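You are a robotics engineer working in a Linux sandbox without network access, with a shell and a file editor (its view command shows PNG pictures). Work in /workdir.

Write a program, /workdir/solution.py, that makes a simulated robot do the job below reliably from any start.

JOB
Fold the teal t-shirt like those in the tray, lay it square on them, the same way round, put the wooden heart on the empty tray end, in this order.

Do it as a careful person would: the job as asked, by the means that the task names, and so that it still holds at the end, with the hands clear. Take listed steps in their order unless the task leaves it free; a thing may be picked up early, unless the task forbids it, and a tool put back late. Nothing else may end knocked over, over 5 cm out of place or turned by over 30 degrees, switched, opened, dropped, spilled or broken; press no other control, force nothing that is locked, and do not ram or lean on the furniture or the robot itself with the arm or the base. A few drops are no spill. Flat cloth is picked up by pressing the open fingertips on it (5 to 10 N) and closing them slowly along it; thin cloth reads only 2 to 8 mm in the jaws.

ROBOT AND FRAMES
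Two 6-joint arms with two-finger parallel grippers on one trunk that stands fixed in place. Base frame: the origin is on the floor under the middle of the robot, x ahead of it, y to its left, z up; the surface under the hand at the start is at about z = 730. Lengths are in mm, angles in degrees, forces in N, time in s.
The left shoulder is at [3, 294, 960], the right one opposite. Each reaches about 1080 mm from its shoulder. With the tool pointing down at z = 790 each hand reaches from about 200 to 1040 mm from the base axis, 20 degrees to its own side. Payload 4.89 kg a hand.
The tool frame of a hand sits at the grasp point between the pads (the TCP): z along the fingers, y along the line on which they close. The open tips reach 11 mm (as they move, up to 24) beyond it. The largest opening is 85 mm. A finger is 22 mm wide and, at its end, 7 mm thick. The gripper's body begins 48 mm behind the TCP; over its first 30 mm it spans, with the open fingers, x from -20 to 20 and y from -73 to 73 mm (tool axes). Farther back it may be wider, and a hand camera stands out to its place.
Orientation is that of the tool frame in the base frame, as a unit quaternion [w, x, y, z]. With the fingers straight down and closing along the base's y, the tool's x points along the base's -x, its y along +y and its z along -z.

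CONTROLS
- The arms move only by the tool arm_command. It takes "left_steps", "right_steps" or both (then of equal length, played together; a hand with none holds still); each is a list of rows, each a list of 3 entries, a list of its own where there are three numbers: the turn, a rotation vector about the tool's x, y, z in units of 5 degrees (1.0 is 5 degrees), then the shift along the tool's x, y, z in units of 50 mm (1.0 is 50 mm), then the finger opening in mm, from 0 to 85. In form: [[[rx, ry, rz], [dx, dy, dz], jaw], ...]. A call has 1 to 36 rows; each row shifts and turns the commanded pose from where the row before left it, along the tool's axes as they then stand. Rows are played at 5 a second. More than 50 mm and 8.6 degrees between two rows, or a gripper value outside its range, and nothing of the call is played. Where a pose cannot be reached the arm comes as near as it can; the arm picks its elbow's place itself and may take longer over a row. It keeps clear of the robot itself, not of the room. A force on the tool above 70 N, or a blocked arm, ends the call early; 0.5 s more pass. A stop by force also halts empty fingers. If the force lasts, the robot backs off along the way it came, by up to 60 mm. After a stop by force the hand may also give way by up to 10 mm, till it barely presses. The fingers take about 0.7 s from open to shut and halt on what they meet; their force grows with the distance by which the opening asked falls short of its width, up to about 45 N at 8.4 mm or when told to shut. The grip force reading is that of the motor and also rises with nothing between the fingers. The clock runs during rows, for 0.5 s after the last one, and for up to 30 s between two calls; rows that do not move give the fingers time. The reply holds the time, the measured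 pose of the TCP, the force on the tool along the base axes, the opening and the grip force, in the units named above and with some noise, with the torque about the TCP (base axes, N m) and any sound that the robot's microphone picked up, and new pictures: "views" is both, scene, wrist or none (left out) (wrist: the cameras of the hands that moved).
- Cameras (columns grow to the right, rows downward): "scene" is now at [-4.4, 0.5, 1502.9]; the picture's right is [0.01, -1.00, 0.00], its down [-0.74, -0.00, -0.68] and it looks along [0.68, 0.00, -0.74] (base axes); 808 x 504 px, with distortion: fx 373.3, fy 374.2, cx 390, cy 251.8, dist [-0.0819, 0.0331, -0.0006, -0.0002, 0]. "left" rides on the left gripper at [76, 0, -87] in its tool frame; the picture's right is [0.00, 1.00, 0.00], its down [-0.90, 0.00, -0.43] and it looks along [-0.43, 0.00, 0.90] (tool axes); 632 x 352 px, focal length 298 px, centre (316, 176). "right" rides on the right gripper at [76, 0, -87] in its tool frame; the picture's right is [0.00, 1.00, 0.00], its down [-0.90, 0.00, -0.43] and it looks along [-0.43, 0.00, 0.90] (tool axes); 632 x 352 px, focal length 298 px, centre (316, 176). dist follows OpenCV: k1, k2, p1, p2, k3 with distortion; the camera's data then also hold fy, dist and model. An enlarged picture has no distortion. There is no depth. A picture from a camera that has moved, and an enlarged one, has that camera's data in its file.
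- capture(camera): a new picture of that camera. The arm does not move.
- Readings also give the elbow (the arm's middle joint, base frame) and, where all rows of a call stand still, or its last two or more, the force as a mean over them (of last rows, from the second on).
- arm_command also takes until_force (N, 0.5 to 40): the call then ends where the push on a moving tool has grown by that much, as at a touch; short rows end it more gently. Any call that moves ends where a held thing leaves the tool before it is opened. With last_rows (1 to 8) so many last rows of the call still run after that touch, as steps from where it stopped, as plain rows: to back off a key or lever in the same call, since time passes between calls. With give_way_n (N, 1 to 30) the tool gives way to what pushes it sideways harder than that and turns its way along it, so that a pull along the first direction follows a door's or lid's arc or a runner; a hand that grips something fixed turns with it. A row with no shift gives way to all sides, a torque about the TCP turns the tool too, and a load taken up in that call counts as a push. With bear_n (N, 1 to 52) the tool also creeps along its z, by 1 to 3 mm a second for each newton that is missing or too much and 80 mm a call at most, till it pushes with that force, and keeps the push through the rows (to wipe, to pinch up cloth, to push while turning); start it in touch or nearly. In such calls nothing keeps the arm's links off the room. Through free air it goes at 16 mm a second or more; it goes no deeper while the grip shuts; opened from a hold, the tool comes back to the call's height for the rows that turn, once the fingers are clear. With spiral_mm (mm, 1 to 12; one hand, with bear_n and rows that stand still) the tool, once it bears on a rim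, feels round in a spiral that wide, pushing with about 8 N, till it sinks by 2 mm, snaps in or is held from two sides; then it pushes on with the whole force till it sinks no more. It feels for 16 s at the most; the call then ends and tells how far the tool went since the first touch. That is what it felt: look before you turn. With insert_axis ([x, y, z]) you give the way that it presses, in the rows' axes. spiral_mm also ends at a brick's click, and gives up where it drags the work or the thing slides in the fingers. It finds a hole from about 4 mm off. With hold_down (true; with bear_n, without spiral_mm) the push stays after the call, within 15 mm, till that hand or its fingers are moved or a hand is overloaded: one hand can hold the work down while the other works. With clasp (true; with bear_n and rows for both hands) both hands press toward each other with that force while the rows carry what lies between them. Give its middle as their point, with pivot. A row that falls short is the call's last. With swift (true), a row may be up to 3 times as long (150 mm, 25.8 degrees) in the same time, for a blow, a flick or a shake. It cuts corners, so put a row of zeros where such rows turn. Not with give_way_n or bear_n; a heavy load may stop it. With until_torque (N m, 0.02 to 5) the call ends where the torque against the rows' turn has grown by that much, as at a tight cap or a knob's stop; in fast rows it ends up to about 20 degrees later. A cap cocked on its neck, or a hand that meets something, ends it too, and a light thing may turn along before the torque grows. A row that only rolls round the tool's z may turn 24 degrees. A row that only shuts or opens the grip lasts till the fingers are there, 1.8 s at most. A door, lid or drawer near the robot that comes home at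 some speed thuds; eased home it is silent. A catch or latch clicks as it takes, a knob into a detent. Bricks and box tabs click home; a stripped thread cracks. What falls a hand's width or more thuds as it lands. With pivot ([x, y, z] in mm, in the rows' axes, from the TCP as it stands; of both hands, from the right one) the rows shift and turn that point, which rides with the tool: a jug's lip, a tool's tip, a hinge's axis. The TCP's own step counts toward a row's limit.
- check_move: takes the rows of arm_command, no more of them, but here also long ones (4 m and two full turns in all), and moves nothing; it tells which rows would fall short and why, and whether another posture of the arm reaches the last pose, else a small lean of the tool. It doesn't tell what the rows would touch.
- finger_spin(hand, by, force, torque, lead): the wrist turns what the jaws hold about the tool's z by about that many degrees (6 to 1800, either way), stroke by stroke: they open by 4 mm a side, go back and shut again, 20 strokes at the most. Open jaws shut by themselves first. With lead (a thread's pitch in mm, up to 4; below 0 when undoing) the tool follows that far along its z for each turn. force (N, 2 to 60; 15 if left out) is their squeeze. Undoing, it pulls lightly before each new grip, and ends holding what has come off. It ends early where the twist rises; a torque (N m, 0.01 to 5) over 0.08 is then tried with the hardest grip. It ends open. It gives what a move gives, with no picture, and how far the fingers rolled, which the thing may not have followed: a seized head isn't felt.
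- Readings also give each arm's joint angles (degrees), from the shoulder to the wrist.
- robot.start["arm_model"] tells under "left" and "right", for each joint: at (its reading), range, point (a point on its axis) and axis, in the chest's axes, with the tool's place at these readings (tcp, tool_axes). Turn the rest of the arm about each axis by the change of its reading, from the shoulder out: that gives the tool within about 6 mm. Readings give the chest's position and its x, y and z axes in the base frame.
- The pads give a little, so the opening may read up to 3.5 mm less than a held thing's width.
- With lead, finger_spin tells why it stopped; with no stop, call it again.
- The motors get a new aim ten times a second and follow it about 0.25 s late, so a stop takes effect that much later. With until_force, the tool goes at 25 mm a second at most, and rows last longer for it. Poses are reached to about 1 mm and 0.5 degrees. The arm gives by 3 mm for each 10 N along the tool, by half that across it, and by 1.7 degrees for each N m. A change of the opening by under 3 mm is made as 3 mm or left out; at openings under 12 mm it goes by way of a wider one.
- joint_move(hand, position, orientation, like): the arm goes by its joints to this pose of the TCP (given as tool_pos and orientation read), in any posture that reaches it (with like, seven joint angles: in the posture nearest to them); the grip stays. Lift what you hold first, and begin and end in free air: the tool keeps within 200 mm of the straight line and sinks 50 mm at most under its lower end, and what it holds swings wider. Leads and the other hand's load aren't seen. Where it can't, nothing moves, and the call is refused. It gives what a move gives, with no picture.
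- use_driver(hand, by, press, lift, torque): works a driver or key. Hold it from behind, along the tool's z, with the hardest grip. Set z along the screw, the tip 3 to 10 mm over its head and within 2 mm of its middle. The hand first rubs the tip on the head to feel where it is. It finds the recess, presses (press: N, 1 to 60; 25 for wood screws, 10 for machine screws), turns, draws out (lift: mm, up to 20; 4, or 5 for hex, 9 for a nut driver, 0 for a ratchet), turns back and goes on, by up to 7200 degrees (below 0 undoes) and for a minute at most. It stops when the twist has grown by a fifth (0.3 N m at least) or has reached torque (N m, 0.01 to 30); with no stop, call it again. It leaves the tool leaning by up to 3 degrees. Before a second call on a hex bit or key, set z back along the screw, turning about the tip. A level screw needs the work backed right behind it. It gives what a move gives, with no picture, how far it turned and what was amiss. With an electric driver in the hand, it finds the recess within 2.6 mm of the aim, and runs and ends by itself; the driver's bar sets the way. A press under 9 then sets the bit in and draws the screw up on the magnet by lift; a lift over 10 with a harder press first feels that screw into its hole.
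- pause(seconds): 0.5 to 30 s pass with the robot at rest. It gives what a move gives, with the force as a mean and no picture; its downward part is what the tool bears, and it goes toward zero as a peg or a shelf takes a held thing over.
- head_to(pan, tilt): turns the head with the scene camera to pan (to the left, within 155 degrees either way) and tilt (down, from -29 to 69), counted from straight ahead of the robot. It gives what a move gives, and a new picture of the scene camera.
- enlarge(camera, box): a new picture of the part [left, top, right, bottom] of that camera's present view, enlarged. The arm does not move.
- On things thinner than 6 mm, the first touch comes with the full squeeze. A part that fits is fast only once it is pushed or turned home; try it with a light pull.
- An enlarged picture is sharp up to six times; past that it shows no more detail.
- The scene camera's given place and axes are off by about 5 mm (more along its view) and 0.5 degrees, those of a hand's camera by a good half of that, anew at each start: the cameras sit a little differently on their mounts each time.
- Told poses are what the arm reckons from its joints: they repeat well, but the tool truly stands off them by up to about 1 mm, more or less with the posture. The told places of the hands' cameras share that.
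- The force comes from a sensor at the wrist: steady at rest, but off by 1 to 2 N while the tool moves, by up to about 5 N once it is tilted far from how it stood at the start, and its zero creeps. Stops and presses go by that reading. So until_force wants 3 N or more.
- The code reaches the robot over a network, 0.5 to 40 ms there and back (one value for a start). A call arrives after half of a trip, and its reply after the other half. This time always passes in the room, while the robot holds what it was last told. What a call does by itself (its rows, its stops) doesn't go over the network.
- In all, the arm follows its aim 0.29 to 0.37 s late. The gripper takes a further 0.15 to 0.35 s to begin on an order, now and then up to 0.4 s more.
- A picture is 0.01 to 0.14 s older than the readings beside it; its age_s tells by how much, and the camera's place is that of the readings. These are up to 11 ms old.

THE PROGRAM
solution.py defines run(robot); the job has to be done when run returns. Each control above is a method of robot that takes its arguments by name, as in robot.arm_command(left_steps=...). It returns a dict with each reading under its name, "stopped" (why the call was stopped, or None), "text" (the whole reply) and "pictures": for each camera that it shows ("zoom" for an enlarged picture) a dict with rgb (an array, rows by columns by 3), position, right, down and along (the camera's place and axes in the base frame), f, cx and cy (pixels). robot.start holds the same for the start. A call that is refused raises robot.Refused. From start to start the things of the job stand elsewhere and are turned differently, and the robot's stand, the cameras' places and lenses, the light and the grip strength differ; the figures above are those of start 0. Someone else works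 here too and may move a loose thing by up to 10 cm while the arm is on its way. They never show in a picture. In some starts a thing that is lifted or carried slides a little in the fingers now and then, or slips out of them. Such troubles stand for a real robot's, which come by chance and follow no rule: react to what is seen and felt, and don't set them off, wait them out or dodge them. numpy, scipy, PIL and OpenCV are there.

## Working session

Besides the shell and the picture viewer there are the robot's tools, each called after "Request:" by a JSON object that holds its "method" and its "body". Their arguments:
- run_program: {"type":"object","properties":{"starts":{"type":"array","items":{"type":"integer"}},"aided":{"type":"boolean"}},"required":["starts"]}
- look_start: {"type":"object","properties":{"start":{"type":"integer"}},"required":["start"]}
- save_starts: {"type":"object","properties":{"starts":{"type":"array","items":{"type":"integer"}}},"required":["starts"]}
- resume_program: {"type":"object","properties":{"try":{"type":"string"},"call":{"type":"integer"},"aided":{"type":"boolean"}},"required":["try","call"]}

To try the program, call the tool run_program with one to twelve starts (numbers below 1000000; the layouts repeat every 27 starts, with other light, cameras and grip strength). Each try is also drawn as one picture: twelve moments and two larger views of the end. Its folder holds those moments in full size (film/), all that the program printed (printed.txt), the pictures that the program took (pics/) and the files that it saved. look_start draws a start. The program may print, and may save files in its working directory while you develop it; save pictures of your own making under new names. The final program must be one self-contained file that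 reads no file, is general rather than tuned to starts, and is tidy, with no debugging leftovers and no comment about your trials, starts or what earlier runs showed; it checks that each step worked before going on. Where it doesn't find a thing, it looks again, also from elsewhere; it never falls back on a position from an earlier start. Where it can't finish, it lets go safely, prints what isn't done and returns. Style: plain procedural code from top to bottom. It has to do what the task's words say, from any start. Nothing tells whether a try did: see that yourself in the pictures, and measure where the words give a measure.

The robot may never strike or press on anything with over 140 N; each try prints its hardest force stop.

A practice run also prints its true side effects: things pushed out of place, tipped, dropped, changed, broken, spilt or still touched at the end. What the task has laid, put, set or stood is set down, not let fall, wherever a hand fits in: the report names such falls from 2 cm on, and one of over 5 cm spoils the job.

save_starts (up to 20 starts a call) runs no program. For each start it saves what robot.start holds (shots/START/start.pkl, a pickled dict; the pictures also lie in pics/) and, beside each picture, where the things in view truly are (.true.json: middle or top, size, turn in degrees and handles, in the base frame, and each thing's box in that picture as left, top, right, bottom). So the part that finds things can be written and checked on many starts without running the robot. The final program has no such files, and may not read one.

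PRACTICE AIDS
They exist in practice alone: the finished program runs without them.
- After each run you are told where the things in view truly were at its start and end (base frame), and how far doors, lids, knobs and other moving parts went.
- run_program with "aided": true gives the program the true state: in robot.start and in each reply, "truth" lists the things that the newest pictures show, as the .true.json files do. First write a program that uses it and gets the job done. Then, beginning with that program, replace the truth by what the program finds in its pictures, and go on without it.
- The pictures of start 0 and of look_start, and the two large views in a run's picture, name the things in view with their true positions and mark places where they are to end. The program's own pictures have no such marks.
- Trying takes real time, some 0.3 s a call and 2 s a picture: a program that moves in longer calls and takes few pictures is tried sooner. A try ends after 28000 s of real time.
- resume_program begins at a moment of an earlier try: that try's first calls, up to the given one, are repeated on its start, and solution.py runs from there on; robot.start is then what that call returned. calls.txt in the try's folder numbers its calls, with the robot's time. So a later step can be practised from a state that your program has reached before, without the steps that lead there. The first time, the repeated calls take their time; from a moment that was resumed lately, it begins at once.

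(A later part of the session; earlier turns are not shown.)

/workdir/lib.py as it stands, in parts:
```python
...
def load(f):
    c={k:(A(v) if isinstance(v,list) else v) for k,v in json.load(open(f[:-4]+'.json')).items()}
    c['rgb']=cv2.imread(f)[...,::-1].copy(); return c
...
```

View /workdir/tmp/m.png

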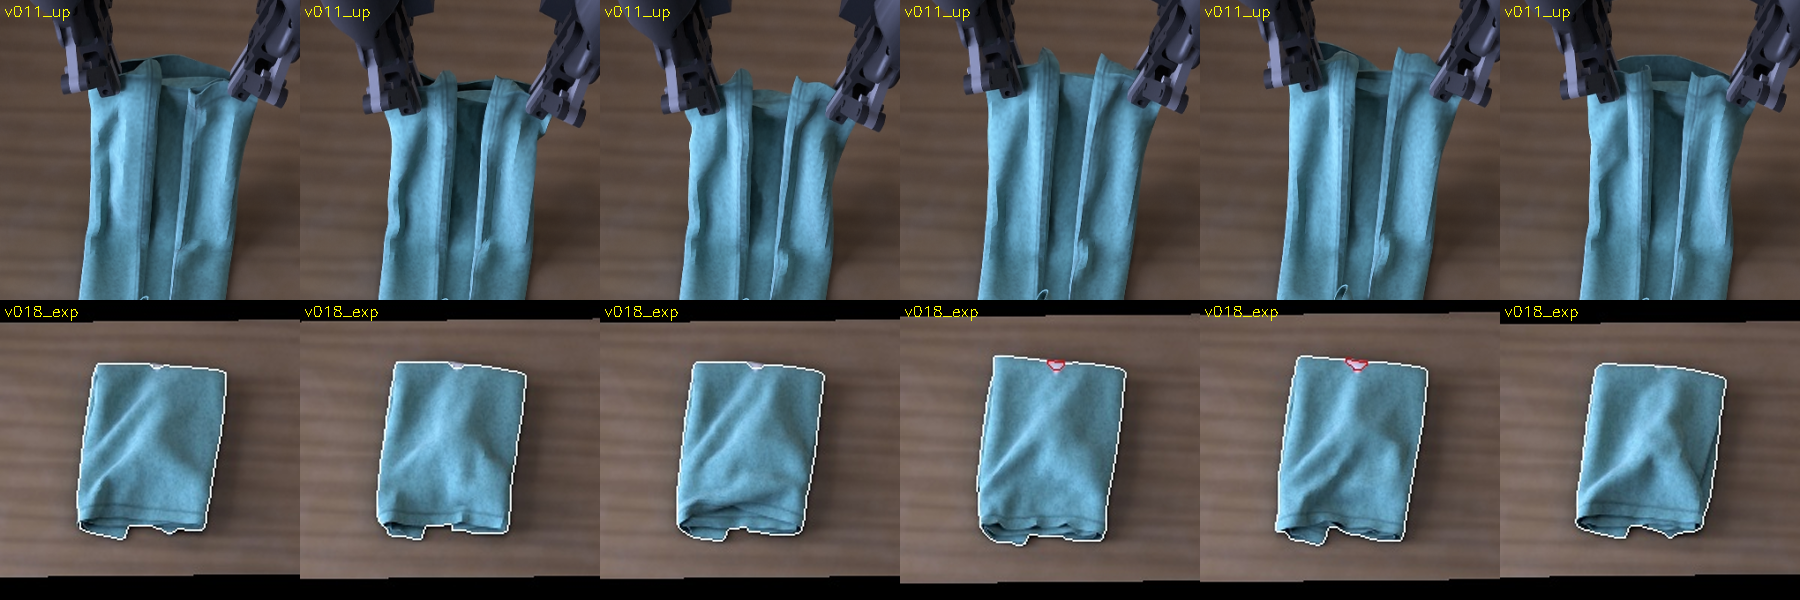

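```bash
cd /workdir; grep -h BENCH runs/01[45]_*/log.txt -H | sed 's/array//g; s/np.float64//g' | cut -c1-230; ls shots | sort -n | tr '\n' ' '; cat tmp/t7.py; python3 - <<'E'
import json,glob
for s in sorted(int(d.split('/')[-1]) for d in glob.glob('shots/*')):
    if s>26: continue
    f=glob.glob(f'shots/{s}/pics/*scene*.true.json')
    t=json.load(open(f[0])); t=t if isinstance(t,list) else t.get('things',t)
    if s==0: print(t)
    print(s,[(x['name'][:8],[round(v) for v in (x.get('middle') or x.get('top'))[:2]]) for x in t if any(k in x['name'] for k in('heart','tray','teal','table'))])
E
```

```text
runs/014_start0/log.txt:  BENCH {'near': (302.0), 'right': (-530.0), 'left': (226.53394668627146), 'middle': ([608., -63.]), 'collar': ([-1.,  0.])}
runs/014_start1/log.txt:  BENCH {'near': (196.0), 'right': (-484.0), 'left': (237.64787290750607), 'middle': ([608., -52.]), 'collar': ([-1.,  0.])}
runs/014_start10/log.txt:  BENCH {'near': (404.0), 'right': (-476.0), 'left': (293.7724994578139), 'middle': ([672., -40.]), 'collar': ([-1.,  0.])}
runs/014_start12/log.txt:  BENCH {'near': (248.0), 'right': (-620.0), 'left': (99.421716728706), 'middle': ([ 608., -191.]), 'collar': ([-1.,  0.])}
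runs/014_start13/log.txt:  BENCH {'near': (192.0), 'right': (-262.0), 'left': (482.4429987708923), 'middle': ([608.,  13.]), 'collar': ([-1.,  0.])}
runs/014_start2/log.txt:  BENCH {'near': (334.0), 'right': (-118.0), 'left': (577.8775110750558), 'middle': ([608., 157.]), 'collar': ([-1., -0.])}
runs/014_start20/log.txt:  BENCH {'near': (286.0), 'right': (-466.0), 'left': (298.0736354991622), 'middle': ([608., -40.]), 'collar': ([-1.,  0.])}
runs/014_start21/log.txt:  BENCH {'near': (184.0), 'right': (-630.0), 'left': (115.33622587903614), 'middle': ([ 608., -175.]), 'collar': ([-1.,  0.])}
runs/014_start4/log.txt:  BENCH {'near': (292.0), 'right': (-522.0), 'left': (228.57045935050814), 'middle': ([608., -61.]), 'collar': ([-1.,  0.])}
runs/014_start5/log.txt:  BENCH {'near': (294.0), 'right': (-472.0), 'left': (301.033741749782), 'middle': ([608., -40.]), 'collar': ([-1.,  0.])}
runs/014_start7/log.txt:  BENCH {'near': (236.0), 'right': (-526.0), 'left': (202.8752617855978), 'middle': ([608., -87.]), 'collar': ([-1.,  0.])}
runs/014_start9/log.txt:  BENCH {'near': (240.0), 'right': (-512.0), 'left': (194.513660826625), 'middle': ([608., -95.]), 'collar': ([-1.,  0.])}
runs/015_start0/log.txt:  BENCH {'near': (302.0), 'right': (-530.0), 'tray': (([748., 378.]), ([ 1., -0.])), 'left': (226.53394668627146), 'middle': ([574., -63.]), 'collar': ([-1.,  0.])}
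runs/015_start1/log.txt:  BENCH {'near': (196.0), 'right': (-484.0), 'tray': (([661., 402.]), ([ 1., -0.])), 'left': (237.58867883525244), 'middle': ([574., -52.]), 'collar': ([-1.,  0.])}
runs/015_start10/log.txt:  BENCH {'near': (404.0), 'right': (-476.0), 'tray': (([935., 431.]), ([1., 0.])), 'left': (294.51597684779006), 'middle': ([658., -40.]), 'collar': ([-1.,  0.])}
runs/015_start12/log.txt:  BENCH {'near': (248.0), 'right': (-620.0), 'tray': (([743., 265.]), ([1., 0.])), 'left': (100.17420963523787), 'middle': ([ 574., -190.]), 'collar': ([-1.,  0.])}
runs/015_start13/log.txt:  BENCH {'near': (192.0), 'right': (-262.0), 'tray': (([652., 632.]), ([ 1., -0.])), 'left': (483.9786075560335), 'middle': ([574.,  13.]), 'collar': ([-1.,  0.])}
runs/015_start2/log.txt:  BENCH {'near': (334.0), 'right': (-118.0), 'tray': (([811., 737.]), ([1., 0.])), 'left': (578.9985831632904), 'middle': ([588., 157.]), 'collar': ([-1., -0.])}
runs/015_start20/log.txt:  BENCH {'near': (286.0), 'right': (-466.0), 'tray': (([791., 448.]), ([ 1., -0.])), 'left': (299.5814258836534), 'middle': ([574., -40.]), 'collar': ([-1.,  0.])}
runs/015_start21/log.txt:  BENCH {'near': (184.0), 'right': (-630.0), 'tray': (([739., 246.]), ([ 1., -0.])), 'left': (115.31266838781102), 'middle': ([ 574., -175.]), 'collar': ([-1.,  0.])}
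runs/015_start4/log.txt:  BENCH {'near': (292.0), 'right': (-522.0), 'tray': (([804., 402.]), ([ 1., -0.])), 'left': (228.67837816118725), 'middle': ([574., -61.]), 'collar': ([-1.,  0.])}
runs/015_start5/log.txt:  BENCH {'near': (294.0), 'right': (-472.0), 'tray': (([761., 434.]), ([ 1., -0.])), 'left': (301.0857296283446), 'middle': ([574., -40.]), 'collar': ([-1.,  0.])}
runs/015_start7/log.txt:  BENCH {'near': (236.0), 'right': (-526.0), 'tray': (([728., 362.]), ([ 1., -0.])), 'left': (202.331935195423), 'middle': ([574., -88.]), 'collar': ([-1.,  0.])}
runs/015_start9/log.txt:  BENCH {'near': (240.0), 'right': (-510.0), 'tray': (([754., 379.]), ([1., 0.])), 'left': (194.42805963709228), 'middle': ([574., -96.]), 'collar': ([-1.,  0.])}
0 1 2 3 4 5 6 7 8 9 10 11 12 13 14 15 16 17 18 19 20 21 22 23 24 25 26 27 28 29 54 exec(open('/workdir/tmp/t6.py').read().split('L={')[0])
def both(tr): return max((plan_for_two(*o) for o in(tr,tr[::-1])),key=lambda p:p[0])
def poly(fr,uv): return filled(to_cells(on_shirt(fr,uv))[:,None,::-1].round().astype(np.int32))
whole=np.vstack([HALF_OUTLINE,HALF_OUTLINE[::-1]*[-1,1]])
for x in (573,600,657):
  for y in(-200,-160,-120,-60,0,60,120,160):
    R=[]
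    for ang in([168,174,180] if y<40 else [183,189,195]):
        a=heading(ang); fr=(vec(x,y)+218*a,a); S=[]
        for sd in(1,-1): S.append(both(side_fold(poly(fr,np.clip(whole,[-200,0],[200,500])),fr,sd)[0])[0])
        S.append(both(half_fold(poly(fr,[(88,10),(-88,10),(-88,437),(88,437)]),a)[0])[0])
        R.append('/'.join('%.0f'%max(s,-99) for s in S).ljust(12))
    print(x,y,*R)
[{'name': 'teal t-shirt', 'centre': [612.0, -378.0, 763.0], 'corners': [[500.0, -342.0, 742.0], [595.0, -458.0, 800.0], [706.0, -438.0, 735.0], [677.0, -280.0, 741.0]], 'top_z': 833.0, 'own_corners': [[533.0, -326.0, 732.0], [709.0, -305.0, 735.0], [680.0, -374.0, 731.0], [590.0, -381.0, 731.0]], 'lies_open': 0.18, 'neck': [677.0, -396.0, 732.0], 'box': [496, 242, 578, 306]}, {'name': 'wooden heart', 'centre': [857.0, -383.0, 739.0], 'size': [45.0, 40.0, 18.0], 'yaw': 137.0, 'tilt': 0, 'foot_top_z': [730.0, 748.0], 'box': [512, 205, 527, 217]}, {'name': 'empty tray end', 'top': [609.0, 401.0, 734.0], 'size': [220.0, 110.0], 'yaw': -98.0}]Traceback (most recent call last):
  File "<stdin>", line 7, in <module>
TypeError: 'NoneType' object is not subscriptable
```

```bash
cd /workdir; sed -n '/^#138/,/^#190/p' runs/015_start5/log.txt | grep -v 'joints allow' | cut -c1-190
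```

```text
#138 go<travel<park t=214 |l [ 330.  500. 1074.] F[ 1. -0. -0.] w85.2  
  RECT [580. 208.] -1.5 215 x 171 beyond [6. 9.]
#139 search<see_heart<_ t=214 capture 
  HEART [ 914. -409.]
#140 go<travel<move_heart t=217 |r [ 914. -410.  923.] F[-0.  0.  0.] w72.4  
#141 move_heart<place_heart<repeat t=217 capture 
#142 go<move_heart<place_heart t=220 |r [ 898. -413.  777.] F[-0. -0.  1.] w72.4  
#143 go<move_heart<place_heart t=221 |r [ 898. -412.  754.] F[-0. -1.  1.] w72.4  
#144 set_jaws<move_heart<place_heart t=223 |r [ 898. -412.  754.] F[ 0. -0.  1.] w0.0  
#145 set_jaws<move_heart<place_heart t=224 |r [ 898. -412.  754.] F[ 0. -0.  1.] w58.0  
#146 go<move_heart<place_heart t=226 |r [ 898. -412.  865.] F[ 0. -1.  0.] w58.0  
#147 go<travel<park t=228 |r [ 331. -501. 1073.] F[1. 0. 0.] w58.0  
Trying again: the heart is not in the jaws
#148 set_jaws<release<let_go t=230 |l [ 330.  500. 1074.] F[ 0. -0. -0.] w40.0 |r [ 330. -502. 1073.] F[ 1.  0. -0.] w40.0  
#149 go<release<let_go t=231 |l [ 330.  499. 1129.] F[ 0. -0. -1.] w40.0 |r [ 330. -501. 1128.] F[ 0. -1. -0.] w40.0  
#150 go<travel<park t=232 |l [ 330.  500. 1074.] F[1. 0. 0.] w40.0 |r [ 330. -501. 1075.] F[0. 0. 1.] w40.0  
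#151 search<see_heart<_ t=232 capture 
  HEART [ 996. -377.]
#152 go<travel<move_heart t=235 |r [ 991. -377.  924.] F[0. 0. 0.] w72.0  
#153 move_heart<place_heart<repeat t=235 capture 
#154 go<move_heart<place_heart t=236 |r [ 976. -383.  779.] F[-0.  1.  1.] w72.0  
#155 go<move_heart<place_heart t=238 |r [ 976. -383.  755.] F[ 0. -0.  1.] w72.0  
#156 set_jaws<move_heart<place_heart t=239 |r [ 976. -383.  756.] F[ 0. -0.  0.] w40.4  
#157 go<move_heart<place_heart t=247 |r [409. 133. 782.] F[-1. -1. -0.] w40.4  
#158 go<move_heart<place_heart t=249 |r [416. 224. 782.] F[ 0. -0.  0.] w0.0  stopped in row 4 (right hand): the held thing left the tool;
#159 set_jaws<move_heart<place_heart t=250 |r [416. 224. 782.] F[-0. -0.  0.] w58.9  
#160 go<move_heart<place_heart t=252 |r [416. 224. 892.] F[ 0. -1.  0.] w58.9  
#161 go<travel<park t=254 |r [ 330. -499. 1074.] F[ 0. -1.  1.] w58.9  
Trying again: a move was stopped: stopped in row 4 (right hand): the held thing left the tool; the commanded pose is now the measured one
#162 set_jaws<release<let_go t=255 |l [ 330.  500. 1074.] F[ 0. -0. -0.] w40.0 |r [ 330. -499. 1074.] F[ 0. -0.  1.] w39.6  
#163 go<release<let_go t=256 |l [ 330.  500. 1129.] F[ 0.  0. -1.] w40.0 |r [ 330. -499. 1129.] F[-0.  0. -0.] w39.6  
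#164 go<travel<park t=257 |l [ 330.  500. 1074.] F[ 1. -0.  0.] w40.0 |r [ 330. -500. 1075.] F[-0. -1.  1.] w39.6  
#165 search<see_heart<_ t=257 capture 
  HEART [462. 242.]
#166 go<travel<move_heart t=259 |r [461. 241. 921.] F[-0.  0.  1.] w72.8  
#167 move_heart<place_heart<repeat t=259 capture 
#168 go<move_heart<place_heart t=261 |r [457. 238. 779.] F[-1. -2.  5.] w75.2  
#169 go<move_heart<place_heart t=262 |r [455. 238. 766.] F[-2. -1.  5.] w76.5  stopped in row 4 (right hand): the force on the tool changed
#170 set_jaws<move_heart<place_heart t=264 |r [455. 238. 767.] F[-1. -0.  0.] w76.8  
#171 go<move_heart<place_heart t=266 |r [457. 237. 875.] F[-0. -0.  0.] w76.8  
#172 go<travel<park t=268 |r [ 330. -499. 1075.] F[ 0. -0.  0.] w76.8  
Trying again: a finger came down on the heart
#173 set_jaws<release<let_go t=269 |l [ 330.  500. 1074.] F[1. 0. 0.] w40.0 |r [ 330. -499. 1076.] F[-1. -1.  1.] w40.0  
#174 go<release<let_go t=270 |l [ 330.  500. 1128.] F[ 1. -0. -1.] w40.0 |r [ 330. -499. 1131.] F[-0. -0.  0.] w40.0  
#175 go<travel<park t=271 |l [ 330.  500. 1074.] F[0. 0. 0.] w40.0 |r [ 330. -500. 1074.] F[ 0. -0.  1.] w40.0  
#176 search<see_heart<_ t=271 capture 
  HEART [462. 242.]
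#177 go<travel<move_heart t=274 |r [465. 241. 923.] F[0. 0. 2.] w72.0  
#178 move_heart<place_heart<repeat t=274 capture 
#179 go<move_heart<place_heart t=275 |r [456. 239. 778.] F[-0. -1.  2.] w72.0  
#180 go<move_heart<place_heart t=277 |r [456. 238. 755.] F[-2.  0.  2.] w72.0  
#181 set_jaws<move_heart<place_heart t=279 |r [456. 238. 757.] F[-1. -2.  8.] w39.2  
#182 go<move_heart<place_heart t=284 |r [416. 224. 779.] F[-0.  0.  0.] w39.2  
#183 go<move_heart<place_heart t=286 |r [418. 225. 757.] F[-1. -1.  2.] w39.2  stopped in row 7 (right hand): the force on the tool changed
#184 set_jaws<move_heart<place_heart t=288 |r [418. 225. 757.] F[-0. -1.  1.] w58.0  
#185 go<move_heart<place_heart t=289 |r [417. 224. 867.] F[0. 0. 1.] w58.0  
#186 go<travel<park t=291 |r [ 330. -499. 1072.] F[-0. -0.  1.] w58.0  
#187 search<see_heart<_ t=291 capture 
  HEART [426. 226.]
#188 go<travel<view_from_left_hand t=294 |l [ 481.  216. 1174.] F[ 1. -0.  0.] w85.2  
#189 view_from_left_hand<_<<lambda> t=294 capture 
  TRAY [562. 214.] -5.1 guess [542. 216.] -4.1
#190 go<travel<slide_tray t=297 |l [457. 100. 881.] F[0. 1. 0.] w40.4  
```

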